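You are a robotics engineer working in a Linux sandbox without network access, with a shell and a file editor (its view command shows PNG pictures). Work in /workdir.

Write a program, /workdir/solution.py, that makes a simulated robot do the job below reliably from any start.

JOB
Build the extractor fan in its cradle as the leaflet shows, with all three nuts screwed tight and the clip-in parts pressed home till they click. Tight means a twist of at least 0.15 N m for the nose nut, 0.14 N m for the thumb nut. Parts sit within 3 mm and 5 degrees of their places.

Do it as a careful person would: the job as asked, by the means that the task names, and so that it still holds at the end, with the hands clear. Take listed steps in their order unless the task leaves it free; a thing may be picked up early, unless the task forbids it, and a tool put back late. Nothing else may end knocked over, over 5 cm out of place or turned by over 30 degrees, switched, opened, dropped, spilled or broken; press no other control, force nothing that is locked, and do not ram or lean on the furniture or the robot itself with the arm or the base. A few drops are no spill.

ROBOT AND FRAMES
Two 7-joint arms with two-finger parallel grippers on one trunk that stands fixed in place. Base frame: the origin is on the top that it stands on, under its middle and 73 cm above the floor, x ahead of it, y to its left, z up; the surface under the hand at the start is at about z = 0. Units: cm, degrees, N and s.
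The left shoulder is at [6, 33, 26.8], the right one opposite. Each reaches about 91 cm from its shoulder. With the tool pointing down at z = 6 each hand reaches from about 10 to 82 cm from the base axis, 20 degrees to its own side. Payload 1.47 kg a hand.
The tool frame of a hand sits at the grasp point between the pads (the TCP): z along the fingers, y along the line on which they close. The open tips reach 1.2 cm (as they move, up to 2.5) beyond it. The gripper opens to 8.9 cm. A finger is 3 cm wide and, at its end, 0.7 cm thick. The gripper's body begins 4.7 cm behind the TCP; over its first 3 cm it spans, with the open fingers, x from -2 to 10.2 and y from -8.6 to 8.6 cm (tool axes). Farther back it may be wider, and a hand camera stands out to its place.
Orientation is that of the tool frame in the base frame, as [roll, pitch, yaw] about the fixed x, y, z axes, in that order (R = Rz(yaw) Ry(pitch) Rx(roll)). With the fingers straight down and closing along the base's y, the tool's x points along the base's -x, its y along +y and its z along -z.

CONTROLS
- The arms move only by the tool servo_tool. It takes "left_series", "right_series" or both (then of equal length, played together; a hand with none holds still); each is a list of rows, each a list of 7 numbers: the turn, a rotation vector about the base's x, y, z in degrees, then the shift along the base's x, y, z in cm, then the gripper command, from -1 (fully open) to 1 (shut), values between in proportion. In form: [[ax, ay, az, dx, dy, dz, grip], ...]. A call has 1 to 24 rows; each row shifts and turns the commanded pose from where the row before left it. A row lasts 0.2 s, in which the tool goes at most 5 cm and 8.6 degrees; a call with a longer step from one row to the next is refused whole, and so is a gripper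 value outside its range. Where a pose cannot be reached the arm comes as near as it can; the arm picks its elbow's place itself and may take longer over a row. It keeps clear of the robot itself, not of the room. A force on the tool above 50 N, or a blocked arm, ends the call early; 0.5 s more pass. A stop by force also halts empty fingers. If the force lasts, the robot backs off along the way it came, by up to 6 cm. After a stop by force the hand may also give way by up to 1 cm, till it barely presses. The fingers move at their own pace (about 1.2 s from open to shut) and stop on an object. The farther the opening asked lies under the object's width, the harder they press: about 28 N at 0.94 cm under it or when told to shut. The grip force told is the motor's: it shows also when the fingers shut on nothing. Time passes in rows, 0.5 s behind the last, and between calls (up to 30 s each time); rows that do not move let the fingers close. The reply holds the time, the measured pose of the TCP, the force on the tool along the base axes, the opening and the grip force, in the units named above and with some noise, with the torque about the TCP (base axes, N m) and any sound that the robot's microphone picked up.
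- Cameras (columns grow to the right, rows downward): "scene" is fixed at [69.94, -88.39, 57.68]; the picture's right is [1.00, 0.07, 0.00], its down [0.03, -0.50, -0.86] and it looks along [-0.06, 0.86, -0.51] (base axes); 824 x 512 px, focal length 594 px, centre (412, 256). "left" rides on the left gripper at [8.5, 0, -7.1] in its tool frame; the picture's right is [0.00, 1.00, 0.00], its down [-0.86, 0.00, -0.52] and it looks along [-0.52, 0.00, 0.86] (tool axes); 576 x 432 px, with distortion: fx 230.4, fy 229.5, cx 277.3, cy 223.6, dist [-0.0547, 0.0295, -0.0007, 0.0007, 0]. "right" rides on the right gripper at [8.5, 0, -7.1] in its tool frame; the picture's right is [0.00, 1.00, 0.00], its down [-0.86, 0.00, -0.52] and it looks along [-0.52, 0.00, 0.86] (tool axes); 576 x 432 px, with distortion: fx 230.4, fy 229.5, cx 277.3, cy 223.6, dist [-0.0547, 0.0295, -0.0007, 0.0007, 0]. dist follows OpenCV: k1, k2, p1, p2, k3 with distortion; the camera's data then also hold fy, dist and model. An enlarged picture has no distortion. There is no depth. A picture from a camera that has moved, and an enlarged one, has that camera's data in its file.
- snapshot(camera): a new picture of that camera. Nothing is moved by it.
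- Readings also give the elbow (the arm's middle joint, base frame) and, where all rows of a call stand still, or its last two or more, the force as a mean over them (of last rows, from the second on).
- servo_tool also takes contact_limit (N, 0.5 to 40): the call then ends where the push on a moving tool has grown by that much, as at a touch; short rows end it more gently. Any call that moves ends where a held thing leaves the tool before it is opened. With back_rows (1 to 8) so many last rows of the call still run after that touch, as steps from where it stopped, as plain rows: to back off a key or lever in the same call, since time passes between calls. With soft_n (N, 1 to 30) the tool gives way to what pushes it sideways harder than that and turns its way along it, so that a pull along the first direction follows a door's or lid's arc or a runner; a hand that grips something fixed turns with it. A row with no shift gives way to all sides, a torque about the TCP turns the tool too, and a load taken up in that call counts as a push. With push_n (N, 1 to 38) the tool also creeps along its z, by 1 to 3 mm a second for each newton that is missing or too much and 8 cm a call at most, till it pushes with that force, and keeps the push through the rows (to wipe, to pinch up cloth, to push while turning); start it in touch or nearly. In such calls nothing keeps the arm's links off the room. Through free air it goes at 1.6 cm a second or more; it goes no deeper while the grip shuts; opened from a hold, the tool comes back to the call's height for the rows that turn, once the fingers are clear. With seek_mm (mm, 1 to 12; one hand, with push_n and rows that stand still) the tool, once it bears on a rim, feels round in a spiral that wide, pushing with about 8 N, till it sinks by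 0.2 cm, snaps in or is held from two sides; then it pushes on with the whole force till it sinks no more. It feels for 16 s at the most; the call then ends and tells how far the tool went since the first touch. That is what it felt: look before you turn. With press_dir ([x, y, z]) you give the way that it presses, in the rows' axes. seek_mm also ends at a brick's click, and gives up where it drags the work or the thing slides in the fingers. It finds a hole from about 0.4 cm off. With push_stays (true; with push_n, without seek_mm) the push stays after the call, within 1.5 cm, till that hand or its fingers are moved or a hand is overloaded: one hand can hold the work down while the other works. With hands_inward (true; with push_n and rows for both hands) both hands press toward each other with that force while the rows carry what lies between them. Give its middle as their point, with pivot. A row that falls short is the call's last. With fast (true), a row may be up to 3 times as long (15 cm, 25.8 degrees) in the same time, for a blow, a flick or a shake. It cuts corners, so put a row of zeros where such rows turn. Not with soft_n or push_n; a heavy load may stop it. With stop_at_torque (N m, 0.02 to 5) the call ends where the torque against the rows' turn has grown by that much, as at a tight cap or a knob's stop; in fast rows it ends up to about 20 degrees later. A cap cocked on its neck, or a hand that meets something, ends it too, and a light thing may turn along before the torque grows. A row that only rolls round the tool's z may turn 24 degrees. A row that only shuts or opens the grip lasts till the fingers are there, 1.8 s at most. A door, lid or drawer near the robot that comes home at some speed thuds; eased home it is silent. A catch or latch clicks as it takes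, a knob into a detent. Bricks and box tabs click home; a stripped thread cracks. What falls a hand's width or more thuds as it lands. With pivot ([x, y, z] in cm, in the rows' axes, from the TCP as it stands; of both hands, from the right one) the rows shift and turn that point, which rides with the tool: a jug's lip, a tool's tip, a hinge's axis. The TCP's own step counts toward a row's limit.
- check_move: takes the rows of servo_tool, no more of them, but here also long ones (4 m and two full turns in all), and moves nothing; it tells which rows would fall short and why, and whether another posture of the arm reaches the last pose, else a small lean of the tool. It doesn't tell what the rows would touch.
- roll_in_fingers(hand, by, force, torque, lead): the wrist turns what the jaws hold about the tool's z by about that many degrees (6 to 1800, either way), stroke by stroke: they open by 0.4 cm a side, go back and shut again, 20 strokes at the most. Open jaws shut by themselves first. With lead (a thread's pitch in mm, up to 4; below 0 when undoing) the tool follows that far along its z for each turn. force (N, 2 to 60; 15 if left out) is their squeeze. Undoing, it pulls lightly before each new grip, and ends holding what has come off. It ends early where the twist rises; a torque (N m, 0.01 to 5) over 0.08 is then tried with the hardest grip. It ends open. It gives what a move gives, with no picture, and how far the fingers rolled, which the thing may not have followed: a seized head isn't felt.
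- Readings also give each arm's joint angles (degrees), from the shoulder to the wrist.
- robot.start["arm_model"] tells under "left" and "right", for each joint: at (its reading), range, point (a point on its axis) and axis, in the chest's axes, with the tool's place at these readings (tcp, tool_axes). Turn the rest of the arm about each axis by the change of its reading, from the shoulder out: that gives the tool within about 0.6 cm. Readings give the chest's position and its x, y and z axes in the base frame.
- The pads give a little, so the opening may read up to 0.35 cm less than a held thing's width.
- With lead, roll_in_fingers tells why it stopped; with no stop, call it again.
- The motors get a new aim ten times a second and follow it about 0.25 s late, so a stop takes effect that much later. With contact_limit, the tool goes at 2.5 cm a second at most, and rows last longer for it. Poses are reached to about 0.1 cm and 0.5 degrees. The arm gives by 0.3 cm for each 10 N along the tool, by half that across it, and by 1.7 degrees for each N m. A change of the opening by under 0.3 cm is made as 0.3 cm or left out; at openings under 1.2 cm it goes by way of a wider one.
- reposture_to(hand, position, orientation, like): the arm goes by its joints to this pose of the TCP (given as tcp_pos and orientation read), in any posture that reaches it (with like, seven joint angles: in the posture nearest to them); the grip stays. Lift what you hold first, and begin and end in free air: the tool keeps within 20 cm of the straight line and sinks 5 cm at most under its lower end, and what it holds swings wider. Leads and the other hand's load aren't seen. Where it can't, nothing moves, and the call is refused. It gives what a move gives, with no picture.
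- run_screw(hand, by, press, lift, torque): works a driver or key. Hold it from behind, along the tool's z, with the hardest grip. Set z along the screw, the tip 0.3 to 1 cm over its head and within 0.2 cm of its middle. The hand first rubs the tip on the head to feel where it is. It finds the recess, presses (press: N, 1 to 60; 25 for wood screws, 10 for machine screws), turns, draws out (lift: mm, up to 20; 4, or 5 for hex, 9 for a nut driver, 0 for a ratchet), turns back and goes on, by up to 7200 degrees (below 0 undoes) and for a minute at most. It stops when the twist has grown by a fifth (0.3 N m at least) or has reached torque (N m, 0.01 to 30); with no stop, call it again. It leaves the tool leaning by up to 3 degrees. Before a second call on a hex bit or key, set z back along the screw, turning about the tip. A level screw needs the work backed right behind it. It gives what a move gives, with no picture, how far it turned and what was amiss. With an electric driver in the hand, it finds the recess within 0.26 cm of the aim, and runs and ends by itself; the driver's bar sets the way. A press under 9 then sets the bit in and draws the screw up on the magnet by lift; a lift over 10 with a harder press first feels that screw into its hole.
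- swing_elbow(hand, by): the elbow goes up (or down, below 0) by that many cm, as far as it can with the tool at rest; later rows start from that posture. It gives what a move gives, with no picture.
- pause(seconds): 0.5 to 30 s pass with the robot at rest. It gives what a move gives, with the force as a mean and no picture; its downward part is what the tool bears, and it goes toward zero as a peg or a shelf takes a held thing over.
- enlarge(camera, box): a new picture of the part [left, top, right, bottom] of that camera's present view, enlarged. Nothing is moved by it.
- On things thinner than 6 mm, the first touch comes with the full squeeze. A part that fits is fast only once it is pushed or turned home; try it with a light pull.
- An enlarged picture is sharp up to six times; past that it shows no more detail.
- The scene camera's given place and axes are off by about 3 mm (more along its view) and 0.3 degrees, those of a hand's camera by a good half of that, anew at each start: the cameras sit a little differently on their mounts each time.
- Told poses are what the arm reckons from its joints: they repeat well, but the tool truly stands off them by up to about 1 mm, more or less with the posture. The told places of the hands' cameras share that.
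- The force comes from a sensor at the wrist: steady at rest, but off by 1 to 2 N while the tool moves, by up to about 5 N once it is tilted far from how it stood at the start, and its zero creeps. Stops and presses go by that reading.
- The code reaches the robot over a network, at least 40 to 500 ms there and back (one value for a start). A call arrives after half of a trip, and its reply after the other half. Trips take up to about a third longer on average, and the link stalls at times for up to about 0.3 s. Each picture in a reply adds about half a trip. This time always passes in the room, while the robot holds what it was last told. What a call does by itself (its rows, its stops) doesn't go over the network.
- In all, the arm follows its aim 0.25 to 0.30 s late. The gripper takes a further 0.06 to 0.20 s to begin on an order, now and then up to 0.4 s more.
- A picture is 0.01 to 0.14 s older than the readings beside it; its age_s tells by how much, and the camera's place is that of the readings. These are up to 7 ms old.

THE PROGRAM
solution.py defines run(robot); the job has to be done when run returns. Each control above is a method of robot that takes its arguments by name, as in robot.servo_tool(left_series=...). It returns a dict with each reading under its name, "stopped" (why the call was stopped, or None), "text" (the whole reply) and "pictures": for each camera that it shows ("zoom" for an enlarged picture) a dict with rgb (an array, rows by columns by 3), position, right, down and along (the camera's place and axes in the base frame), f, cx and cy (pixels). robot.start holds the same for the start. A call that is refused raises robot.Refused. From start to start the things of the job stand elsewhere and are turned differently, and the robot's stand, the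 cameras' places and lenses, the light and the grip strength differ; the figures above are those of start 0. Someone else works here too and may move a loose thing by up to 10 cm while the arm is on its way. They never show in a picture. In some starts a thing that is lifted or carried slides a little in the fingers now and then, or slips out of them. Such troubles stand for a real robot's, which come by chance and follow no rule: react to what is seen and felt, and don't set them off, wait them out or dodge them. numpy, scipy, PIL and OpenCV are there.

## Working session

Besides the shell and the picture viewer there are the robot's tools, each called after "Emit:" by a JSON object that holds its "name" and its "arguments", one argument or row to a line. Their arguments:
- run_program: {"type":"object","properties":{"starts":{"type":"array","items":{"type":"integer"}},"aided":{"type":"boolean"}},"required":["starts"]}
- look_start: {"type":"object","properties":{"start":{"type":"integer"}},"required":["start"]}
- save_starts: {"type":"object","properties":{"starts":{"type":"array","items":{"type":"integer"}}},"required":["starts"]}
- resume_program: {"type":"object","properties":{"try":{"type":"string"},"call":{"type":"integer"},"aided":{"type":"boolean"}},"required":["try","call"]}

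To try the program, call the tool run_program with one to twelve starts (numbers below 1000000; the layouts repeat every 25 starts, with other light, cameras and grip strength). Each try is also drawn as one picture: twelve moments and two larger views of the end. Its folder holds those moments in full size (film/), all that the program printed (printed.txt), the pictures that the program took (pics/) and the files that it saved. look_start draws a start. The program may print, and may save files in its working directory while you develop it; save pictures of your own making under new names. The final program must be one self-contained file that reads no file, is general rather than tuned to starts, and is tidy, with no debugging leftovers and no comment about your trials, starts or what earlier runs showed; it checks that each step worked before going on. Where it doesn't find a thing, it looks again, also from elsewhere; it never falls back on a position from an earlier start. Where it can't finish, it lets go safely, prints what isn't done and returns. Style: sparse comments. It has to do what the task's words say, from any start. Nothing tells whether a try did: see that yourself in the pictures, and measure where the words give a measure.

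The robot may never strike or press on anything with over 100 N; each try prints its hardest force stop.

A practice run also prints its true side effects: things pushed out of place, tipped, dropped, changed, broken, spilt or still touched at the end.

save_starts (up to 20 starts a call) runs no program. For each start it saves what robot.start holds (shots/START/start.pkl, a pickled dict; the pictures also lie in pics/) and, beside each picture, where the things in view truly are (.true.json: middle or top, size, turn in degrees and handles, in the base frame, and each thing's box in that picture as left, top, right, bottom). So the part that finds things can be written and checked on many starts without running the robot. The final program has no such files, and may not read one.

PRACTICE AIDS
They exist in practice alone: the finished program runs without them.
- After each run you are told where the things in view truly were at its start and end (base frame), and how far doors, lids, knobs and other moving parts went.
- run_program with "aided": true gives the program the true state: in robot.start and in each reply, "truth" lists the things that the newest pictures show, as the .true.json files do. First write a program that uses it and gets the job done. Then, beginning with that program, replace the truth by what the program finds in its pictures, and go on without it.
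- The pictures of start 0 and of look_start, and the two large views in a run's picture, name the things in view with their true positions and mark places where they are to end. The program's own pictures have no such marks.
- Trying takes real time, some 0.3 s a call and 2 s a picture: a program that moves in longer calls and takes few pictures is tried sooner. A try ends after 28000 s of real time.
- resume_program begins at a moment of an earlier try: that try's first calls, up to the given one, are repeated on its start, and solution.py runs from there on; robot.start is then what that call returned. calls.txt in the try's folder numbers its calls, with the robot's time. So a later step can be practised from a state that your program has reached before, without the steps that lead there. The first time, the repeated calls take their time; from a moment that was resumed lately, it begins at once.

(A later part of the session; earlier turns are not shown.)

Emit:
{"name": "run_program", "arguments": {
  "starts": [90,91,92,93,94,95,96,97,98,99,100,101]
}}

```text
start 90: the program ran to its end; ended at 1591 s after 984 calls; force stops 0; side effects: none; picture: runs/050_start90/film.png
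truly, at the start (base frame, cm): fan motor middle [66.8, 23.5, 4.9], turned 144.0 degrees; impeller middle [43.8, 11.5, 2.6], turned 90.0 degrees; front frame middle [47.3, -29.5, 3.4], turned 90.0 degrees; motor hood middle [54.7, 14.8, 2.2], turned -161.0 degrees; nose nut middle [62.1, 7.1, 2.2], turned 68.0 degrees; terminal block middle [40.0, -41.5, 2.0], turned 74.0 degrees; capacitor middle [53.9, -18.3, 2.1], turned 80.0 degrees; timer module middle [70.1, -33.0, 1.5], turned -122.0 degrees; wiring cover middle [62.9, -26.8, 3.0], turned 84.0 degrees; pilot lens middle [50.6, -43.9, 2.0], turned -58.0 degrees; thumb nut middle [63.3, 12.0, 2.1], turned 90.0 degrees; thumb nut middle [63.3, 17.2, 2.1], turned 90.0 degrees; grille slat middle [62.3, 27.5, 2.0], turned 90.0 degrees; grille slat middle [57.8, 27.5, 2.0], turned 90.0 degrees; grille slat middle [53.3, 27.5, 2.0], turned 90.0 degrees; grille slat middle [48.8, 27.5, 2.0], turned 90.0 degrees
truly, at the end (base frame, cm): fan motor middle [55.3, -7.4, 5.6], turned -180.0 degrees; impeller middle [55.2, -7.4, 6.9], turned 17.0 degrees; front frame middle [55.3, -7.5, 9.3], turned -90.0 degrees; motor hood middle [55.3, -7.5, 4.3], turned 90.0 degrees; nose nut middle [55.3, -7.4, 9.2], turned -34.0 degrees; terminal block middle [44.7, -12.1, 8.4], turned -91.0 degrees; timer module middle [44.7, -3.1, 8.6], turned -91.0 degrees; wiring cover middle [44.7, -7.5, 8.9], turned -90.0 degrees; pilot lens middle [44.7, -7.5, 11.0], turned -28.0 degrees; thumb nut middle [62.3, -14.4, 12.4], turned 108.0 degrees; thumb nut middle [48.3, -0.6, 12.4], turned 49.0 degrees; grille slat middle [50.3, -7.5, 11.6], turned -90.0 degrees; grille slat middle [52.8, -7.5, 11.6], turned -90.0 degrees; grille slat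 middle [55.3, -7.5, 11.6], turned -90.0 degrees; grille slat middle [57.8, -7.5, 11.6], turned -90.0 degrees; grille slat middle [60.3, -7.5, 11.6], turned -90.0 degrees

start 91: the program ran to its end; ended at 1461 s after 922 calls; force stops 0; side effects: none; picture: runs/050_start91/film.png
truly, at the start (base frame, cm): fan motor middle [69.2, 9.0, 4.9], turned 63.0 degrees; impeller middle [43.8, 11.5, 2.6], turned 90.0 degrees; front frame middle [47.3, -29.5, 3.4], turned 90.0 degrees; motor hood middle [54.8, 16.0, 2.2], turned 90.0 degrees; nose nut middle [70.3, 31.3, 1.6], turned 128.0 degrees; terminal block middle [43.3, -44.0, 2.3], turned 90.0 degrees; capacitor middle [37.6, -41.4, 2.1], turned 83.0 degrees; timer module middle [59.2, -40.2, 1.8], turned -169.0 degrees; wiring cover middle [62.3, -29.5, 3.0], turned 90.0 degrees; pilot lens middle [68.8, -33.8, 2.0], turned 66.0 degrees; thumb nut middle [63.3, 12.0, 2.1], turned 90.0 degrees; thumb nut middle [60.9, 17.5, 2.1], turned -46.0 degrees; grille slat middle [62.3, 27.5, 2.0], turned 90.0 degrees; grille slat middle [57.8, 27.5, 2.0], turned 90.0 degrees; grille slat middle [53.3, 27.5, 2.0], turned 90.0 degrees; grille slat middle [48.8, 27.5, 2.0], turned 90.0 degrees
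truly, at the end (base frame, cm): fan motor middle [55.2, -7.5, 5.6], turned 91.0 degrees; impeller middle [55.2, -7.4, 6.9], turned 91.0 degrees; front frame middle [55.1, -7.4, 9.3], turned -90.0 degrees; motor hood middle [55.2, -7.5, 4.3], turned 0.0 degrees; nose nut middle [55.2, -7.5, 9.2], turned 89.0 degrees; wiring cover middle [44.6, -7.5, 8.9], turned 90.0 degrees; pilot lens middle [44.6, -7.5, 11.0], turned 94.0 degrees; thumb nut middle [62.2, -14.4, 12.4], turned 108.0 degrees; thumb nut middle [48.2, -0.6, 12.4], turned -88.0 degrees; grille slat middle [50.1, -7.4, 11.6], turned -90.0 degrees; grille slat middle [52.6, -7.4, 11.6], turned -90.0 degrees; grille slat middle [55.1, -7.4, 11.6], turned -90.0 degrees; grille slat middle [57.6, -7.4, 11.6], turned -90.0 degrees; grille slat middle [60.1, -7.4, 11.6], turned -90.0 degrees; small yellow t-shirt middle [24.3, -47.9, 2.8], its own corners (two of the hem, then the upper outer ends) [[30.6, -49.7, 0.2], [27.7, -41.0, 0.2], [24.7, -38.3, 0.1], [28.7, -56.1, 0.1]], the middle of its top edge [14.3, -45.8, 0.2], 20% lying open

start 92: the program ran to its end; ended at 2008 s after 1101 calls; force stops 0; side effects: none; picture: runs/050_start92/film.png
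truly, at the start (base frame, cm): fan motor middle [54.8, 8.0, 4.9], turned 90.0 degrees; impeller middle [43.8, 11.5, 2.6], turned 90.0 degrees; front frame middle [47.3, -29.5, 3.4], turned 90.0 degrees; motor hood middle [52.5, 16.9, 2.2], turned 163.0 degrees; nose nut middle [66.8, 23.2, 2.2], turned -165.0 degrees; terminal block middle [53.4, -41.2, 2.0], turned 1.0 degrees; capacitor middle [67.7, -32.6, 2.1], turned 42.0 degrees; timer module middle [59.0, -40.6, 1.8], turned 9.0 degrees; wiring cover middle [62.3, -29.5, 3.0], turned 90.0 degrees; pilot lens middle [67.4, -40.0, 2.0], turned -37.0 degrees; thumb nut middle [63.2, 15.6, 2.1], turned -64.0 degrees; thumb nut middle [58.8, 15.5, 2.1], turned -39.0 degrees; grille slat middle [62.3, 27.5, 2.0], turned 90.0 degrees; grille slat middle [57.8, 27.5, 2.0], turned 90.0 degrees; grille slat middle [53.3, 27.5, 2.0], turned 90.0 degrees; grille slat middle [48.8, 27.5, 2.0], turned 90.0 degrees
truly, at the end (base frame, cm): fan motor middle [55.3, -7.4, 5.6], turned 1.0 degrees; impeller middle [55.3, -7.5, 6.9], turned 16.0 degrees; front frame middle [55.4, -7.5, 9.3], turned -90.0 degrees; motor hood middle [55.3, -7.4, 4.3], turned -90.0 degrees; nose nut middle [55.3, -7.4, 9.2], turned 150.0 degrees; terminal block middle [44.7, -12.0, 8.4], turned -90.0 degrees; capacitor middle [44.7, -7.4, 8.6], turned -150.0 degrees; timer module middle [44.7, -3.0, 8.6], turned -90.0 degrees; wiring cover middle [44.7, -7.4, 8.9], turned 90.0 degrees; pilot lens middle [44.7, -7.4, 11.0], turned -7.0 degrees; thumb nut middle [48.3, -0.5, 12.4], turned -106.0 degrees; thumb nut middle [62.3, -14.4, 12.4], turned -69.0 degrees; grille slat middle [50.4, -7.5, 11.6], turned -90.0 degrees; grille slat middle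 [52.9, -7.5, 11.6], turned -90.0 degrees; grille slat middle [55.4, -7.5, 11.6], turned -90.0 degrees; grille slat middle [57.9, -7.5, 11.6], turned -90.0 degrees

start 93: the program ran to its end; ended at 1785 s after 1026 calls; force stops 0; side effects: none; picture: runs/050_start93/film.png
truly, at the start (base frame, cm): fan motor middle [74.7, 5.7, 1.8], turned 121.0 degrees; impeller middle [43.8, 11.5, 2.6], turned 90.0 degrees; front frame middle [49.2, -26.1, 3.4], turned 5.0 degrees; motor hood middle [54.8, 16.0, 2.2], turned 90.0 degrees; nose nut middle [70.7, -10.2, 1.0], turned -155.0 degrees; terminal block middle [54.9, -43.0, 2.0], turned 89.0 degrees; capacitor middle [46.7, -44.5, 2.1], turned 35.0 degrees; timer module middle [60.6, -38.5, 1.8], turned -27.0 degrees; wiring cover middle [66.6, -26.7, 3.0], turned -129.0 degrees; pilot lens middle [45.1, -40.1, 2.0], turned 162.0 degrees; thumb nut middle [63.3, 12.0, 2.1], turned 90.0 degrees; thumb nut middle [63.3, 17.2, 2.1], turned 90.0 degrees; grille slat middle [62.3, 27.5, 2.0], turned 90.0 degrees; grille slat middle [57.9, 31.2, 1.7], turned -96.0 degrees; grille slat middle [53.3, 27.5, 2.0], turned 90.0 degrees; grille slat middle [48.8, 27.5, 2.0], turned 90.0 degrees
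truly, at the end (base frame, cm): fan motor middle [55.3, -7.6, 5.6], turned -179.0 degrees; impeller middle [55.2, -7.6, 6.9], turned 17.0 degrees; front frame middle [55.3, -7.5, 9.3], turned 90.0 degrees; motor hood middle [55.3, -7.6, 4.3], turned 1.0 degrees; nose nut middle [55.3, -7.6, 9.2], turned 167.0 degrees; timer module middle [44.7, -3.2, 8.6], turned -91.0 degrees; wiring cover middle [44.7, -7.6, 8.9], turned 90.0 degrees; pilot lens middle [44.7, -7.6, 11.0], turned -171.0 degrees; thumb nut middle [62.3, -14.5, 12.4], turned 110.0 degrees; thumb nut middle [48.3, -0.7, 12.4], turned 47.0 degrees; grille slat middle [52.8, -7.5, 11.6], turned -90.0 degrees; grille slat middle [50.3, -7.5, 11.6], turned 90.0 degrees; grille slat middle [55.3, -7.5, 11.6], turned -90.0 degrees; grille slat middle [57.8, -7.5, 11.6], turned -90.0 degrees; grille slat middle [60.3, -7.5, 11.6], turned -90.0 degrees; small yellow t-shirt middle [24.3, -47.9, 2.8], its own corners (two of the hem, then the upper outer ends) [[30.6, -49.7, 0.2], [27.7, -41.0, 0.2], [24.7, -38.3, 0.1], [28.7, -56.1, 0.1]], the middle of its top edge [14.3, -45.8, 0.2], 20% lying open

start 94: the program ran to its end; ended at 1810 s after 1196 calls; force stops 0; side effects: none; picture: runs/050_start94/film.png
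truly, at the start (base frame, cm): fan motor middle [60.0, 6.3, 4.9], turned -107.0 degrees; impeller middle [36.8, 20.6, 2.5], turned 10.0 degrees; front frame middle [47.3, -29.5, 3.4], turned 90.0 degrees; motor hood middle [56.0, 14.5, 2.2], turned 20.0 degrees; nose nut middle [66.6, 23.9, 2.2], turned -180.0 degrees; terminal block middle [40.5, -41.8, 2.0], turned -25.0 degrees; capacitor middle [34.6, -33.3, 0.9], turned 118.0 degrees; timer module middle [70.0, -42.9, 1.5], turned 144.0 degrees; wiring cover middle [65.0, -32.7, 3.0], turned 147.0 degrees; pilot lens middle [49.4, -41.3, 2.0], turned 109.0 degrees; thumb nut middle [63.3, 12.0, 2.1], turned 90.0 degrees; thumb nut middle [63.3, 17.2, 2.1], turned 90.0 degrees; grille slat middle [62.3, 27.5, 2.0], turned 90.0 degrees; grille slat middle [57.8, 27.5, 2.0], turned 90.0 degrees; grille slat middle [53.3, 27.5, 2.0], turned 90.0 degrees; grille slat middle [50.5, 28.1, 1.7], turned 95.0 degrees
truly, at the end (base frame, cm): fan motor middle [55.3, -7.5, 5.6], turned 91.0 degrees; impeller middle [55.3, -7.6, 6.9], turned -33.0 degrees; front frame middle [55.2, -7.5, 9.3], turned 90.0 degrees; motor hood middle [55.3, -7.5, 4.3], turned 90.0 degrees; nose nut middle [55.3, -7.5, 9.2], turned 135.0 degrees; terminal block middle [44.7, -12.1, 8.4], turned -90.0 degrees; capacitor middle [44.7, -7.5, 8.6], turned 98.0 degrees; timer module middle [44.7, -3.1, 8.6], turned 91.0 degrees; wiring cover middle [44.7, -7.5, 8.9], turned 90.0 degrees; pilot lens middle [44.7, -7.5, 11.0], turned 140.0 degrees; thumb nut middle [62.3, -14.4, 12.4], turned 108.0 degrees; thumb nut middle [48.3, -0.6, 12.4], turned -11.0 degrees; grille slat middle [52.7, -7.5, 11.6], turned -90.0 degrees; grille slat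 middle [55.2, -7.5, 11.6], turned -90.0 degrees; grille slat middle [57.7, -7.5, 11.6], turned -90.0 degrees; grille slat middle [50.2, -7.6, 11.6], turned -90.0 degrees

start 95: the program ran to its end; ended at 2084 s after 1206 calls; force stops 0; side effects: none; picture: runs/050_start95/film.png
truly, at the start (base frame, cm): fan motor middle [61.3, 5.6, 4.9], turned 90.0 degrees; impeller middle [43.8, 11.5, 2.6], turned 90.0 degrees; front frame middle [48.0, -35.1, 3.4], turned -72.0 degrees; motor hood middle [51.9, 17.0, 2.2], turned -92.0 degrees; nose nut middle [70.5, 12.0, 1.5], turned 162.0 degrees; terminal block middle [51.2, -18.7, 2.0], turned -146.0 degrees; capacitor middle [62.1, -42.8, 2.1], turned 130.0 degrees; timer module middle [67.7, -35.4, 1.8], turned -84.0 degrees; wiring cover middle [62.3, -29.5, 3.0], turned 90.0 degrees; pilot lens middle [70.7, -29.4, 0.8], turned 90.0 degrees; thumb nut middle [63.3, 12.0, 2.1], turned 90.0 degrees; thumb nut middle [63.3, 17.2, 2.1], turned 90.0 degrees; grille slat middle [62.3, 27.5, 2.0], turned 90.0 degrees; grille slat middle [58.7, 20.9, 1.7], turned -102.0 degrees; grille slat middle [53.3, 27.5, 2.0], turned 90.0 degrees; grille slat middle [48.8, 27.5, 2.0], turned 90.0 degrees
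truly, at the end (base frame, cm): fan motor middle [55.3, -7.5, 5.6], turned -179.0 degrees; impeller middle [55.2, -7.5, 6.9], turned 19.0 degrees; front frame middle [55.3, -7.5, 9.3], turned 90.0 degrees; motor hood middle [55.3, -7.5, 4.3], turned 0.0 degrees; nose nut middle [55.3, -7.5, 9.2], turned 128.0 degrees; capacitor middle [44.7, -7.5, 8.6], turned 100.0 degrees; timer module middle [44.7, -3.0, 8.6], turned 90.0 degrees; wiring cover middle [44.7, -7.5, 8.9], turned 90.0 degrees; pilot lens middle [44.7, -7.5, 11.0], turned -7.0 degrees; thumb nut middle [62.3, -14.4, 12.4], turned 109.0 degrees; thumb nut middle [48.3, -0.6, 12.4], turned 49.0 degrees; grille slat middle [52.8, -7.5, 11.6], turned -90.0 degrees; grille slat middle [50.3, -7.5, 11.6], turned -90.0 degrees; grille slat middle [55.3, -7.5, 11.6], turned -90.0 degrees; grille slat middle [57.8, -7.5, 11.6], turned -90.0 degrees; grille slat middle [60.3, -7.5, 11.6], turned -90.0 degrees

start 96: the program ran to its end; ended at 2072 s after 1160 calls; force stops 1, the hardest at 50 N; side effects: none; picture: runs/050_start96/film.png
truly, at the start (base frame, cm): fan motor middle [68.1, 9.8, 4.9], turned 50.0 degrees; impeller middle [43.8, 6.5, 2.6], turned 90.0 degrees; front frame middle [47.3, -34.5, 3.4], turned 90.0 degrees; motor hood middle [53.3, 9.2, 2.2], turned 36.0 degrees; nose nut middle [70.3, 3.0, 1.6], turned -90.0 degrees; terminal block middle [34.5, -46.0, 1.1], turned 83.0 degrees; capacitor middle [44.9, -45.2, 2.1], turned 86.0 degrees; timer module middle [68.3, -45.5, 1.8], turned -123.0 degrees; wiring cover middle [64.9, -36.7, 3.0], turned -170.0 degrees; pilot lens middle [66.7, -26.1, 2.0], turned -117.0 degrees; thumb nut middle [59.3,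 7.5, 2.1], turned 130.0 degrees; thumb nut middle [60.3, 12.6, 2.1], turned 116.0 degrees; grille slat middle [62.3, 22.5, 2.0], turned 90.0 degrees; grille slat middle [57.8, 22.5, 2.0], turned 90.0 degrees; grille slat middle [53.3, 22.5, 2.0], turned 90.0 degrees; grille slat middle [46.8, 23.8, 1.7], turned -92.0 degrees
truly, at the end (base frame, cm): fan motor middle [55.2, -12.5, 5.6], turned 91.0 degrees; impeller middle [55.3, -12.4, 6.9], turned 18.0 degrees; front frame middle [55.3, -12.5, 9.3], turned -90.0 degrees; motor hood middle [55.3, -12.5, 4.3], turned -90.0 degrees; nose nut middle [55.2, -12.5, 9.2], turned -143.0 degrees; timer module middle [44.7, -8.1, 8.6], turned -89.0 degrees; wiring cover middle [44.7, -12.5, 8.9], turned -90.0 degrees; pilot lens middle [44.7, -12.5, 11.0], turned -117.0 degrees; thumb nut middle [48.3, -5.6, 12.4], turned 90.0 degrees; thumb nut middle [62.3, -19.4, 12.4], turned 105.0 degrees; grille slat middle [52.8, -12.5, 11.6], turned -90.0 degrees; grille slat middle [55.3, -12.5, 11.6], turned -90.0 degrees; grille slat middle [57.8, -12.5, 11.6], turned -90.0 degrees; grille slat middle [50.3, -12.5, 11.6], turned -90.0 degrees; grille slat middle [60.3, -12.5, 11.6], turned 90.0 degrees; small yellow t-shirt middle [24.3, -52.9, 2.8], its own corners (two of the hem, then the upper outer ends) [[30.6, -54.7, 0.2], [27.7, -46.0, 0.2], [24.7, -43.3, 0.1], [28.7, -61.1, 0.1]], the middle of its top edge [14.3, -50.8, 0.2], 20% lying open

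start 97: the program ran to its end; ended at 2187 s after 1189 calls; force stops 0; side effects: none; picture: runs/050_start97/film.png
truly, at the start (base frame, cm): fan motor middle [72.2, 22.0, 4.1], turned -77.0 degrees; impeller middle [46.4, 9.8, 2.6], turned -134.0 degrees; front frame middle [47.3, -29.5, 3.4], turned 90.0 degrees; motor hood middle [58.1, 14.4, 2.2], turned -86.0 degrees; nose nut middle [70.9, -13.3, 1.5], turned 80.0 degrees; terminal block middle [34.8, -37.9, 1.1], turned 72.0 degrees; capacitor middle [55.1, -19.0, 2.1], turned 93.0 degrees; timer module middle [40.2, -42.2, 1.8], turned 83.0 degrees; wiring cover middle [65.5, -34.0, 3.0], turned -24.0 degrees; pilot lens middle [44.8, -42.5, 2.0], turned 38.0 degrees; thumb nut middle [52.6, 19.3, 2.1], turned -99.0 degrees; thumb nut middle [63.3, 17.2, 2.1], turned 90.0 degrees; grille slat middle [62.3, 27.5, 2.0], turned 90.0 degrees; grille slat middle [57.8, 27.5, 2.0], turned 90.0 degrees; grille slat middle [55.0, 28.7, 1.7], turned -86.0 degrees; grille slat middle [48.8, 27.5, 2.0], turned 90.0 degrees
truly, at the end (base frame, cm): fan motor middle [55.3, -7.5, 5.6], turned -179.0 degrees; impeller middle [55.3, -7.5, 6.9], turned 177.0 degrees; front frame middle [55.3, -7.5, 9.3], turned -90.0 degrees; motor hood middle [55.3, -7.5, 4.3], turned 180.0 degrees; nose nut middle [55.3, -7.5, 9.2], turned 37.0 degrees; terminal block middle [44.7, -12.1, 8.4], turned -90.0 degrees; timer module middle [44.7, -3.1, 8.6], turned -89.0 degrees; wiring cover middle [44.7, -7.5, 8.9], turned 90.0 degrees; pilot lens middle [44.7, -7.5, 11.0], turned 68.0 degrees; thumb nut middle [48.3, -0.6, 12.4], turned -130.0 degrees; thumb nut middle [62.3, -14.4, 12.4], turned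 110.0 degrees; grille slat middle [52.8, -7.5, 11.6], turned -90.0 degrees; grille slat middle [55.3, -7.5, 11.6], turned -90.0 degrees; grille slat middle [50.3, -7.5, 11.6], turned -90.0 degrees; grille slat middle [57.8, -7.5, 11.6], turned -90.0 degrees; grille slat middle [60.3, -7.5, 11.6], turned -90.0 degrees

start 98: the program ran to its end; ended at 1695 s after 990 calls; force stops 0; side effects: none; picture: runs/050_start98/film.png
truly, at the start (base frame, cm): fan motor middle [68.0, 16.4, 4.9], turned 12.0 degrees; impeller middle [43.8, 11.5, 2.6], turned 90.0 degrees; front frame middle [46.9, -31.6, 3.4], turned 85.0 degrees; motor hood middle [53.6, 16.0, 2.2], turned 50.0 degrees; nose nut middle [58.2, 7.9, 2.2], turned 76.0 degrees; terminal block middle [34.3, -31.3, 0.8], turned -13.0 degrees; capacitor middle [38.5, -20.2, 2.1], turned 36.0 degrees; timer module middle [37.5, -44.0, 1.8], turned 125.0 degrees; wiring cover middle [62.3, -29.5, 3.0], turned 90.0 degrees; pilot lens middle [46.3, -18.2, 2.0], turned -116.0 degrees; thumb nut middle [63.3, 12.0, 2.1], turned 90.0 degrees; thumb nut middle [63.3, 17.2, 2.1], turned 90.0 degrees; grille slat middle [62.3, 27.5, 2.0], turned 90.0 degrees; grille slat middle [57.8, 27.5, 2.0], turned 90.0 degrees; grille slat middle [53.3, 27.5, 2.0], turned 90.0 degrees; grille slat middle [48.8, 27.5, 2.0], turned 90.0 degrees
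truly, at the end (base frame, cm): fan motor middle [55.3, -7.6, 5.6], turned -89.0 degrees; impeller middle [55.3, -7.6, 6.9], turned 19.0 degrees; front frame middle [55.4, -7.7, 9.3], turned 90.0 degrees; motor hood middle [55.3, -7.6, 4.3], turned -90.0 degrees; nose nut middle [55.3, -7.6, 9.2], turned 34.0 degrees; terminal block middle [44.7, -12.2, 8.4], turned -91.0 degrees; capacitor middle [44.7, -7.6, 8.6], turned 129.0 degrees; wiring cover middle [44.7, -7.6, 8.9], turned 90.0 degrees; pilot lens middle [44.7, -7.6, 11.0], turned -86.0 degrees; thumb nut middle [62.3, -14.5, 12.4], turned 103.0 degrees; thumb nut middle [48.3, -0.7, 12.4], turned 46.0 degrees; grille slat middle [50.4, -7.7, 11.6], turned -90.0 degrees; grille slat middle [52.9, -7.7, 11.6], turned -90.0 degrees; grille slat middle [55.4, -7.7, 11.6], turned -90.0 degrees; grille slat middle [57.9, -7.7, 11.6], turned -90.0 degrees; grille slat middle [60.4, -7.7, 11.6], turned -90.0 degrees

start 99: the program ran to its end; ended at 1531 s after 986 calls; force stops 0; side effects: none; picture: runs/050_start99/film.png
truly, at the start (base frame, cm): fan motor middle [68.7, 27.0, 4.9], turned 69.0 degrees; impeller middle [41.9, 11.9, 2.6], turned -89.0 degrees; front frame middle [47.3, -29.5, 3.4], turned 90.0 degrees; motor hood middle [54.8, 16.0, 2.2], turned 90.0 degrees; nose nut middle [68.9, 19.0, 2.2], turned 177.0 degrees; terminal block middle [44.4, -18.6, 2.0], turned 1.0 degrees; capacitor middle [35.0, -33.1, 0.9], turned -141.0 degrees; timer module middle [66.8, -36.3, 1.8], turned -110.0 degrees; wiring cover middle [68.4, -22.1, 3.0], turned 86.0 degrees; pilot lens middle [51.9, -43.9, 2.0], turned 0.0 degrees; thumb nut middle [49.6, 14.3, 2.1], turned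 135.0 degrees; thumb nut middle [61.9, 16.0, 2.1], turned 151.0 degrees; grille slat middle [62.3, 27.5, 2.0], turned 90.0 degrees; grille slat middle [57.8, 27.5, 2.0], turned 90.0 degrees; grille slat middle [51.2, 26.2, 1.7], turned 91.0 degrees; grille slat middle [48.8, 27.5, 2.0], turned 90.0 degrees
truly, at the end (base frame, cm): fan motor middle [55.3, -7.5, 5.6], turned 91.0 degrees; impeller middle [55.2, -7.5, 6.9], turned -136.0 degrees; front frame middle [55.3, -7.5, 9.3], turned -90.0 degrees; motor hood middle [55.3, -7.5, 4.3], turned 0.0 degrees; nose nut middle [55.3, -7.5, 9.2], turned 133.0 degrees; timer module middle [44.7, -3.1, 8.6], turned -91.0 degrees; wiring cover middle [44.7, -7.5, 8.9], turned -90.0 degrees; pilot lens middle [44.7, -7.5, 11.0], turned 30.0 degrees; thumb nut middle [48.3, -0.6, 12.4], turned 98.0 degrees; thumb nut middle [62.2, -14.4, 12.4], turned 171.0 degrees; grille slat middle [52.8, -7.5, 11.6], turned -90.0 degrees; grille slat middle [55.3, -7.5, 11.6], turned -90.0 degrees; grille slat middle [50.3, -7.5, 11.6], turned -90.0 degrees; grille slat middle [57.8, -7.5, 11.6], turned -90.0 degrees; grille slat middle [60.3, -7.5, 11.6], turned -90.0 degrees; small yellow t-shirt middle [24.3, -47.9, 2.8], its own corners (two of the hem, then the upper outer ends) [[30.6, -49.7, 0.2], [27.7, -41.0, 0.2], [24.7, -38.3, 0.1], [28.7, -56.1, 0.1]], the middle of its top edge [14.3, -45.8, 0.2], 20% lying open

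start 100: the program ran to its end; ended at 1920 s after 1082 calls; force stops 1, the hardest at 50 N; side effects: none; picture: runs/050_start100/film.png
truly, at the start (base frame, cm): fan motor middle [67.7, 27.2, 4.9], turned 98.0 degrees; impeller middle [41.5, 14.4, 2.6], turned 9.0 degrees; front frame middle [47.3, -29.5, 3.4], turned 90.0 degrees; motor hood middle [52.5, 14.9, 2.2], turned 24.0 degrees; nose nut middle [69.0, 8.3, 2.2], turned 140.0 degrees; terminal block middle [39.1, -10.1, 2.0], turned 23.0 degrees; capacitor middle [35.6, -32.7, 0.9], turned 48.0 degrees; timer module middle [67.8, -13.0, 1.8], turned -31.0 degrees; wiring cover middle [64.6, -25.8, 3.0], turned -121.0 degrees; pilot lens middle [66.3, -40.5, 2.0], turned -75.0 degrees; thumb nut middle [63.3, 12.0, 2.1], turned 90.0 degrees; thumb nut middle [60.5, 17.4, 2.1], turned 105.0 degrees; grille slat middle [62.3, 27.5, 2.0], turned 90.0 degrees; grille slat middle [57.8, 27.5, 2.0], turned 90.0 degrees; grille slat middle [51.7, 30.3, 1.7], turned -96.0 degrees; grille slat middle [48.8, 27.5, 2.0], turned 90.0 degrees
truly, at the end (base frame, cm): fan motor middle [55.3, -7.6, 5.6], turned 1.0 degrees; impeller middle [55.3, -7.7, 6.9], turned -32.0 degrees; front frame middle [55.4, -7.7, 9.3], turned -90.0 degrees; motor hood middle [55.3, -7.6, 4.3], turned -90.0 degrees; nose nut middle [55.3, -7.6, 9.2], turned -32.0 degrees; terminal block middle [44.7, -12.2, 8.4], turned -90.0 degrees; capacitor middle [44.7, -7.6, 8.6], turned 51.0 degrees; wiring cover middle [44.7, -7.6, 8.9], turned 90.0 degrees; pilot lens middle [44.7, -7.6, 11.0], turned -45.0 degrees; thumb nut middle [62.3, -14.5, 12.4], turned 109.0 degrees; thumb nut middle [48.3, -0.7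, 12.4], turned 67.0 degrees; grille slat middle [52.9, -7.7, 11.6], turned -90.0 degrees; grille slat middle [55.4, -7.7, 11.6], turned -90.0 degrees; grille slat middle [50.4, -7.7, 11.6], turned 90.0 degrees; grille slat middle [57.9, -7.7, 11.6], turned -90.0 degrees; grille slat middle [60.4, -7.7, 11.6], turned -90.0 degrees

start 101: the program ran to its end; ended at 3583 s after 1381 calls; force stops 0; side effects: none; picture: runs/050_start101/film.png
truly, at the start (base frame, cm): fan motor middle [72.3, -6.0, 4.0], turned 29.0 degrees; impeller middle [35.5, 26.0, 2.2], turned 165.0 degrees; front frame middle [49.1, -31.8, 3.4], turned 87.0 degrees; motor hood middle [54.3, 14.2, 2.2], turned -11.0 degrees; nose nut middle [70.7, 15.5, 1.0], turned -64.0 degrees; terminal block middle [42.0, -44.0, 2.0], turned -72.0 degrees; capacitor middle [38.7, -17.6, 2.1], turned -86.0 degrees; timer module middle [55.8, -19.8, 1.8], turned -58.0 degrees; wiring cover middle [65.4, -40.1, 3.0], turned 66.0 degrees; pilot lens middle [36.3, -33.9, 0.8], turned -63.0 degrees; thumb nut middle [63.3, 12.0, 2.1], turned 90.0 degrees; thumb nut middle [63.3, 17.2, 2.1], turned 90.0 degrees; grille slat middle [62.3, 27.5, 2.0], turned 90.0 degrees; grille slat middle [56.0, 24.6, 1.7], turned 91.0 degrees; grille slat middle [53.3, 27.5, 2.0], turned 90.0 degrees; grille slat middle [48.8, 27.5, 2.0], turned 90.0 degrees
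truly, at the end (base frame, cm): fan motor middle [55.3, -7.5, 5.6], turned -90.0 degrees; impeller middle [55.3, -7.5, 6.9], turned 119.0 degrees; front frame middle [55.3, -7.6, 9.3], turned 90.0 degrees; motor hood middle [55.3, -7.5, 4.3], turned 180.0 degrees; nose nut middle [55.3, -7.5, 9.2], turned -118.0 degrees; capacitor middle [44.7, -7.5, 8.6], turned 20.0 degrees; wiring cover middle [44.7, -7.5, 8.9], turned -90.0 degrees; pilot lens middle [44.7, -7.5, 11.0], turned -33.0 degrees; thumb nut middle [62.3, -14.4, 12.4], turned 92.0 degrees; thumb nut middle [48.3, -0.6, 12.4], turned 48.0 degrees; grille slat middle [62.3, 27.5, 2.0], turned 90.0 degrees; grille slat middle [56.0, 24.6, 1.7], turned 91.0 degrees; grille slat middle [53.7, -4.8, 10.0], turned -115.0 degrees; grille slat middle [57.8, -7.6, 11.6], turned -90.0 degrees; grille slat middle [60.3, -7.6, 11.6], turned -90.0 degrees; small yellow t-shirt middle [24.3, -47.9, 2.8], its own corners (two of the hem, then the upper outer ends) [[30.6, -49.7, 0.2], [27.7, -41.0, 0.2], [24.7, -38.3, 0.1], [28.7, -56.1, 0.1]], the middle of its top edge [14.3, -45.8, 0.2], 20% lying open
Stopped: the slat is not where it was. Not fitted: slat, slat, slat
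```

```bash
cd /workdir; for d in runs/050_start*; do echo "== $d: snaps=$(grep -c "snap" $d/log.txt) pops=$(grep -c "pop" $d/log.txt) tight=$(grep -c '  roll .*torque asked' $d/log.txt) steps=$(grep -c '== step' $d/log.txt) | $(grep -E "TROUBLE|thud|crack" $d/log.txt | sed 's/TROUBLE the //; s/ *\[.heard: //' | cut -c1-40 | head -8 | tr '\n' ';')"; done; awk '/== step 12/,0' runs/050_start101/log.txt | grep -v "pushed" | cut -c1-170 | head -120
```

```text
== runs/050_start100: snaps=11 pops=0 tight=3 steps=17 | timer module is not between the jaws;
== runs/050_start101: snaps=8 pops=0 tight=3 steps=15 | thud'];right arm was stopped on its way;right arm was stopped on its way;pilot lens is not between the jaws;left arm was stopped on its way;slat is not where it was;TROUBLE no hand gets at the slat;slat is not where it was;
== runs/050_start90: snaps=11 pops=0 tight=3 steps=17 | hood is not between the jaws;right arm was stopped on its way;
== runs/050_start91: snaps=11 pops=0 tight=3 steps=17 | jaws met something on their way to the h;
== runs/050_start92: snaps=11 pops=0 tight=3 steps=17 | right arm was stopped on its way;capacitor is not between the jaws;thud'];left arm was stopped on its way;thud'];left arm was stopped on its way;thud'];left arm was stopped on its way;
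== runs/050_start93: snaps=11 pops=0 tight=3 steps=17 | thumb nut is not where it was;
== runs/050_start94: snaps=11 pops=0 tight=3 steps=17 | left arm was stopped on its way;jaws met something on their way to the c;jaws met something on their way to the c;thud'];right arm was stopped on its way;left arm was stopped on its way;thud'];left arm was stopped on its way;
== runs/050_start95: snaps=11 pops=0 tight=3 steps=17 | terminal block cannot be brought to its ;jaws met something on their way to the p;pilot lens is not where it was;
== runs/050_start96: snaps=11 pops=0 tight=3 steps=17 | wiring cover is not between the jaws;slat has not clicked;slat is not where it was;
== runs/050_start97: snaps=12 pops=1 tight=3 steps=17 | slat has not clicked;thud'];right arm was stopped on its way;
== runs/050_start98: snaps=11 pops=0 tight=3 steps=17 | thud'];left arm was stopped on its way;
== runs/050_start99: snaps=11 pops=0 tight=3 steps=17 | 
== step 12 slat call 1007 t=1843
t=1843 slat left slack 0.6 lean 0 -> None
  confirm slat 0.95 1.0 [44.36 27.51  1.19] [ 0.  -0.  -0.2] [ 0.03  0.05 -0.01]
  took slat left 0.92 0.9
  hold 0.81 [-0.    0.06  0.  ] [0.  0.1 0.1] | slid 0.83 [-0.    0.06 -0.1 ] [0.  1.1 0.1]
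  base 0.88 [ 0.05 -0.07 -0.03] [ 0.03 -0.07 -0.01]
  lowered 0.18 of 0.7 [-0.03 -0.1 ] [-0.9 -0.4  1.4] [-0.06  0.14  0.01]
   wiggled [60.28 -7.71 14.16] [-1.5 -0.7 10.7] [-0.01  0.19  0.  ]
    ['heard: snap']
  relaxed [60.27 -7.72 14.05] [-0.2 -2.5  0.3]
  verify 0.85 [-0.04 -0.05 -0.12] [-1.1 -2.6  0.2] 
== step 13 slat call 1038 t=1897
t=1897 slat left slack 0.6 lean 0 -> None
  confirm slat 0.94 1.0 [48.86 27.52  1.19] [ 0.  -0.  -0.3] [0.01 0.05 0.02]
  took slat left 0.97 0.9
  hold 0.76 [-0.    0.06 -0.  ] [-0.  -0.2  0. ] | slid 0.68 [-0.01  0.07  0.59] [-0.  -0.5  0.1]
  base 0.86 [ 0.07 -0.07 -0.02] [ 0.02 -0.1   0.03]
  lowered 0.22 of 0.7 [-0.07 -0.09] [ 0.1 -0.6  1.5] [-0.02  0.19  0.02]
    ['heard: snap']
  relaxed [57.76 -7.67 14.17] [ 0.9 -0.7  1.3]
  verify 0.91 [-0.06 -0.03 -0.05] [-1.5 -1.8 -0.1] 
== step 14 slat call 1064 t=1938
t=1938 slat left slack 0.3 lean 0 -> None
  confirm slat 0.95 1.0 [53.38 27.49  1.19] [ 0.  -0.  -0.2] [0.03 0.02 0.03]
  took slat left 0.92 0.9
    stopped: reposture_to stopped (left hand): the held thing left the tool; the commanded pose is now the measured one
TROUBLE the left arm was stopped on its way
found slat  0.84 [54.24 -5.06  9.08] [-38.4  38.  129. ]
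  confirm slat 0.76 0.0 [53.42 -6.81  8.25] [-40.5  38.  127.2] [-0.82 -1.75 -0.83]
TROUBLE the slat is not where it was
found slat  0.76 [54.4  -4.79  9.41] [-40.3  38.1 127.3]
  confirm slat 0.86 1.0 [54.38 -4.81  9.56] [-40.4  38.1 127.2] [-0.02 -0.02  0.15]
TROUBLE no hand gets at the slat
found slat  0.26 [ 46.84 -63.06   0.45] [  98.9   90.  -162.6]
found slat on fan 0.6 [49.51 -7.41 11.6 ] [ -0.8   1.3 179.7]
found slat  0.25 [79.48  2.37  6.49] [90.   0.  27.7]
found slat on fan 0.68 [54.88 -5.97 11.2 ] [-32.6  61.4 133.3]
  confirm slat 0.62 1.0 [54.83 -6.01 11.25] [-35.3  63.6 130.1] [-0.04 -0.04  0.05]
TROUBLE the slat is not where it was
found slat  0.72 [54.44 -4.74  9.39] [-39.   37.8 128.7]
  confirm slat 0.85 1.0 [54.36 -4.78  9.57] [-40.3  38.1 127.2] [-0.08 -0.04  0.19]
TROUBLE no hand gets at the slat
found slat  0.38 [56.98 12.38  8.03] [117.2   5.9   3.1]
found slat on fan 0.66 [54.92 -6.31 11.26] [-46.8  60.7 117.1]
found slat  0.17 [ 26.93 -33.56   5.25] [-79.   56.7 101.8]
found slat on fan 0.65 [54.79 -5.79 10.86] [-38.2  61.4 127.2]
  confirm slat 0.63 1.0 [54.77 -5.74 10.95] [-40.3  61.6 124.5] [-0.03  0.04  0.09]
TROUBLE the slat is not where it was
found slat  0.12 [55.55 10.35  1.2 ] [-0.  -0.  45.8]
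found slat on fan 0.66 [54.34 -4.71  9.38] [-38.   34.3 131.1]
found slat  0.17 [ 22.89 -39.74  -0.  ] [  0.    0.  169.2]
  confirm slat 0.83 1.0 [54.4  -4.81  9.56] [-40.8  38.6 126.6] [ 0.05 -0.1   0.18]
TROUBLE no hand gets at the slat
found slat  0.22 [ 46.6 -62.6  -0. ] [-0.  -0.  89.3]
found slat on fan 0.64 [54.28 -4.66  9.32] [-36.9  31.7 133.2]
found slat  0.26 [78.3   2.75  6.49] [90.  -0.  23.8]
  confirm slat 0.84 1.0 [54.38 -4.8   9.55] [-40.9  38.7 126.5] [ 0.1  -0.14  0.23]
TROUBLE no hand gets at the slat
found slat  0.74 [52.09 -7.34  9.52] [107.8  14.6 103.7]
  confirm slat 0.35 1.0 [52.06 -7.42  9.49] [107.   14.4 104.9] [-0.03 -0.08 -0.02]
TROUBLE the slat is not where it was
found slat  0.35 [ 51.9  -62.34   0.45] [177.4  90.  -93.2]
found slat on fan 0.66 [49.52 -7.32 11.17] [ -0.4 -19.1 179.7]
found slat  0.17 [ 30.37 -53.56   6.61] [ 80.    9.8 151.8]
  confirm slat 0.63 1.0 [49.54 -7.45 11.23] [ -0.1 -15.6 179.7] [ 0.02 -0.13  0.06]
```

```bash
cd /workdir && sed -n 1060,1100p runs/050_start101/calls.txt | tr '\n' ';' ; echo; ls runs/050_start101/pics | grep png | tail -130 | head -30 | tr '\n' ' '; ls runs/050_start101/film; cat dev/mont.py; cat dev/vw2.py; cat dev/off.py
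```

```text
1060 1933.8 s servo_tool;1061 1934.9 s servo_tool;1062 1936.2 s servo_tool;1063 1938.0 s servo_tool;1064 1938.3 s enlarge;1065 1939.5 s servo_tool;1066 1943.5 s reposture_to;1067 1943.8 s enlarge;1068 1946.6 s servo_tool;1069 1948.4 s servo_tool;1070 1949.8 s servo_tool;1071 1952.3 s servo_tool;1072 1954.0 s servo_tool;1073 1957.5 s reposture_to;1074 1958.5 s servo_tool;1075 1960.0 s servo_tool;1076 1961.8 s servo_tool;1077 1965.0 s reposture_to;1078 1968.4 s reposture_to;1079 1968.7 s enlarge;1080 1971.0 s reposture_to;1081 1971.3 s enlarge;1082 1991.2 s reposture_to;1083 1991.5 s enlarge;1084 1994.0 s reposture_to;1085 1997.3 s reposture_to;1086 1997.6 s enlarge;1087 2001.0 s reposture_to;1088 2004.6 s reposture_to;1089 2004.9 s enlarge;1090 2007.2 s reposture_to;1091 2007.5 s enlarge;1092 2041.7 s reposture_to;1093 2042.0 s enlarge;1094 2044.7 s reposture_to;1095 2047.8 s reposture_to;1096 2048.1 s enlarge;1097 2051.6 s reposture_to;1098 2055.2 s reposture_to;1099 2055.5 s enlarge;1100 2057.8 s reposture_to;
1415_zoom.png 1418_zoom.png 141_zoom.png 1420_zoom.png 1422_zoom.png 1424_zoom.png 1426_zoom.png 1428_zoom.png 1430_zoom.png 1432_zoom.png 1434_zoom.png 1436_zoom.png 1438_zoom.png 1440_zoom.png 1442_zoom.png 1445_zoom.png 1447_zoom.png 1449_zoom.png 144_zoom.png 1451_zoom.png 1455_zoom.png 1457_zoom.png 149_zoom.png 158_zoom.png 159_zoom.png 177_zoom.png 182_zoom.png 184_zoom.png 189_zoom.png 199_zoom.png 00_0s.png
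01_74s.png
02_168s.png
03_327s.png
04_621s.png
05_946s.png
06_1165s.png
07_1596s.png
08_2201s.png
09_2879s.png
10_3198s.png
11_3583s.png
import sys, cv2, numpy as np
out=sys.argv[1]; ncol=int(sys.argv[2]); sc=float(sys.argv[3]); fs=sys.argv[4:]
ims=[cv2.imread(f) for f in fs]
ims=[cv2.resize(i,None,fx=sc,fy=sc,interpolation=cv2.INTER_AREA if sc<1 else cv2.INTER_CUBIC) for i in ims]
H=max(i.shape[0] for i in ims); W=max(i.shape[1] for i in ims)
nr=-(-len(ims)//ncol)
M=np.zeros((nr*H,ncol*W,3),np.uint8)
for k,i in enumerate(ims):
    r,c=divmod(k,ncol); M[r*H:r*H+i.shape[0],c*W:c*W+i.shape[1]]=i
    lab='/'.join(fs[k].split('/')[-3:]).replace('/pics','').replace('.png','')
    cv2.putText(M,lab[-28:],(c*W+3,r*H+13),0,0.42,(0,0,0),3);cv2.putText(M,lab[-28:],(c*W+3,r*H+13),0,0.42,(0,255,255),1)
cv2.imwrite(out,M)
src=open('/workdir/dev/vw.py').read().split("if __name__")[0]; exec(src)
def views_of(run,b,lo,hi):
    out=[]
    for f in sorted(glob.glob(f'/workdir/runs/{run}/pics/*_zoom.json'),key=lambda f:int(f.split('/')[-1].split('_')[0])):
        n=int(f.split('/')[-1].split('_')[0])
        if lo<=n<=hi:
            d=json.load(open(f)); side=d.get('camera') or d.get('name')
            arm=b.arms[0] if side=='left' else b.arms[1] if side=='right' else b.arms[int(d['position'][1]<0)]
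            v=view_of(run,n,b,arm,4); v.n=n; out.append(v)
    return out
def share(kind,pose,v,others):
    P=pose(np.concatenate([h.mid[0]+0.55*h.half[0]*np.r_[CORNERS,[0*Z]] for h,_ in kind.handles]))
    s=v.shows(P,others)
    return round(float(v.tone(kind.tone,P)[s].mean()),2) if s.sum()>3 else None
if __name__=='__main__':
  print(open('/workdir/runs/031_start16/pics/'+sorted(os.listdir('/workdir/runs/031_start16/pics'))[10]).read()[:600])
  for run in ('031_start16','031_start17','031_start23','031_start15'):
    b=from_ck(run+'/ck00.pkl'); V=views_of(run,b,20,75)
    print(run,len(V),[(t.kind.name.split()[-1],[share(t.kind,t.pose,v,b.bench.bodies(t)) for v in nearest(V,t.middle)]) for t in b.bench.things if t.kind is not SLAT or t is b.bench.things[2]])
  for run,lo,kind,P in (('031_start16',320,TIMER,[([41.47,-7.9,3.01],[87.4,70.8,178]),([41.36,-24.05,1.47],[80.3,-.6,-179.8]),([42.83,-16.87,1.99],[81.2,2.4,178.6]),([53.55,3.58,1.35],[97.9,-17.8,-179.8])]),('031_start17',290,TIMER,[([42.01,-.05,1.47],[90.8,8.4,91]),([53.47,-37.56,2.09],[114.3,-1.2,-178.6]),([62.66,-21.45,1.79],[90,0,0])])):
    b=from_ck(run+'/ck04.pkl'); V=views_of(run,b,lo,lo+120); t=thing_of(b,kind)
    for p,e in P:
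        pose=rpy(p,e); print(run,p,[share(kind,pose,v,b.bench.bodies(t)) for v in V if v.shows(pose.p)][:12])
import os; os.makedirs('/tmp/w',exist_ok=True); os.chdir('/tmp/w')
exec(open('/workdir/solution.py').read())
def from_ck(path):
    state=pickle.load(open('/workdir/runs/'+path,'rb'))
    class Fake: start=state['start']
    b=_Builder(Fake())
    b.bench.housing.pose = Pose(*state['housing']); b.bench.mat.pose = b.bench.housing.pose * MAT_UNDER_HOUSING
    b.bench.clutter = Blocks(*state['clutter'])
    for t, (p, loose, top) in zip(b.bench.things, state['things']): t.pose, t.loose, t.top_known, t.score = p and Pose(*p), loose, top, float(bool(p))
    for a, (o, s, c) in zip(b.arms, state['arms']): a.offset, a.skew, a.command = o, Pose(*s), c
    if path<'026':
        c=b.bench.clutter[:1]; R=c.axes[0].T; foot=c.mid[0]-R@[-3.8,0,16.5]; P=Pose(foot,R@turn(Y,38))
        board = Blocks.spanning((-1, 0, -21.3, 21.3, 0, 30.3), (-10, 0, -21.3, 21.3, 0, 20))
        b.bench.clutter=board.at(P*Pose([-0.3, 0, 0.4], turn(Y, -30)))+b.bench.clutter[1:]
    for a in b.arms: a.mind(b.bench.clutter)
    b.planner = Planner(b.bench, b.arms); b.todo = SEATS[state['n']:]
    return b
def rpy(p,e): return Pose(p,Rotation.from_euler('xyz',e,degrees=True).as_matrix())
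def thing_of(b,kind): return next(t for t in b.bench.things if t.kind is kind and t.loose)
def pic(run,n,b=None,arm=None):
    import json; from PIL import Image
    d=json.load(open(f'/workdir/runs/{run}/pics/{n:03d}_zoom.json')); d['rgb']=np.array(Image.open(f'/workdir/runs/{run}/pics/{n:03d}_zoom.png').convert('RGB'))
    return d
```

```bash
cd /workdir && ls runs/050_start101/pics | grep zoom.png | sed 's/_zoom.png//' | sort -n | awk '$1>1060 && $1<1260' | tr '\n' ' '; echo; P=runs/050_start101/pics; L=$(ls $P | grep zoom.png | sed 's/_zoom.png//' | sort -n | awk '$1>1095' | tr '\n' ' '); set -- $L; python3 dev/mont.py /tmp/m.png 4 0.62 $(for n in ${@:1:16}; do echo $P/${n}_zoom.png; done)
```

```text
1073 1077 1087 1088 1105 1108 1117 1118 1131 1134 1147 1149 1151 1154 1157 1159 1161 1164 1167 1169 1172 1175 1177 1179 1181 1183 1185 1188 1190 1192 1194 1196 1198 1200 1203 1205 1207 1209 1212 1214 1217 1219 1221 1223 1225 1227 1229 1232 1235 1237 1240 1242 1244 1246 1248 1250 1252 1254 1256 1258 
```

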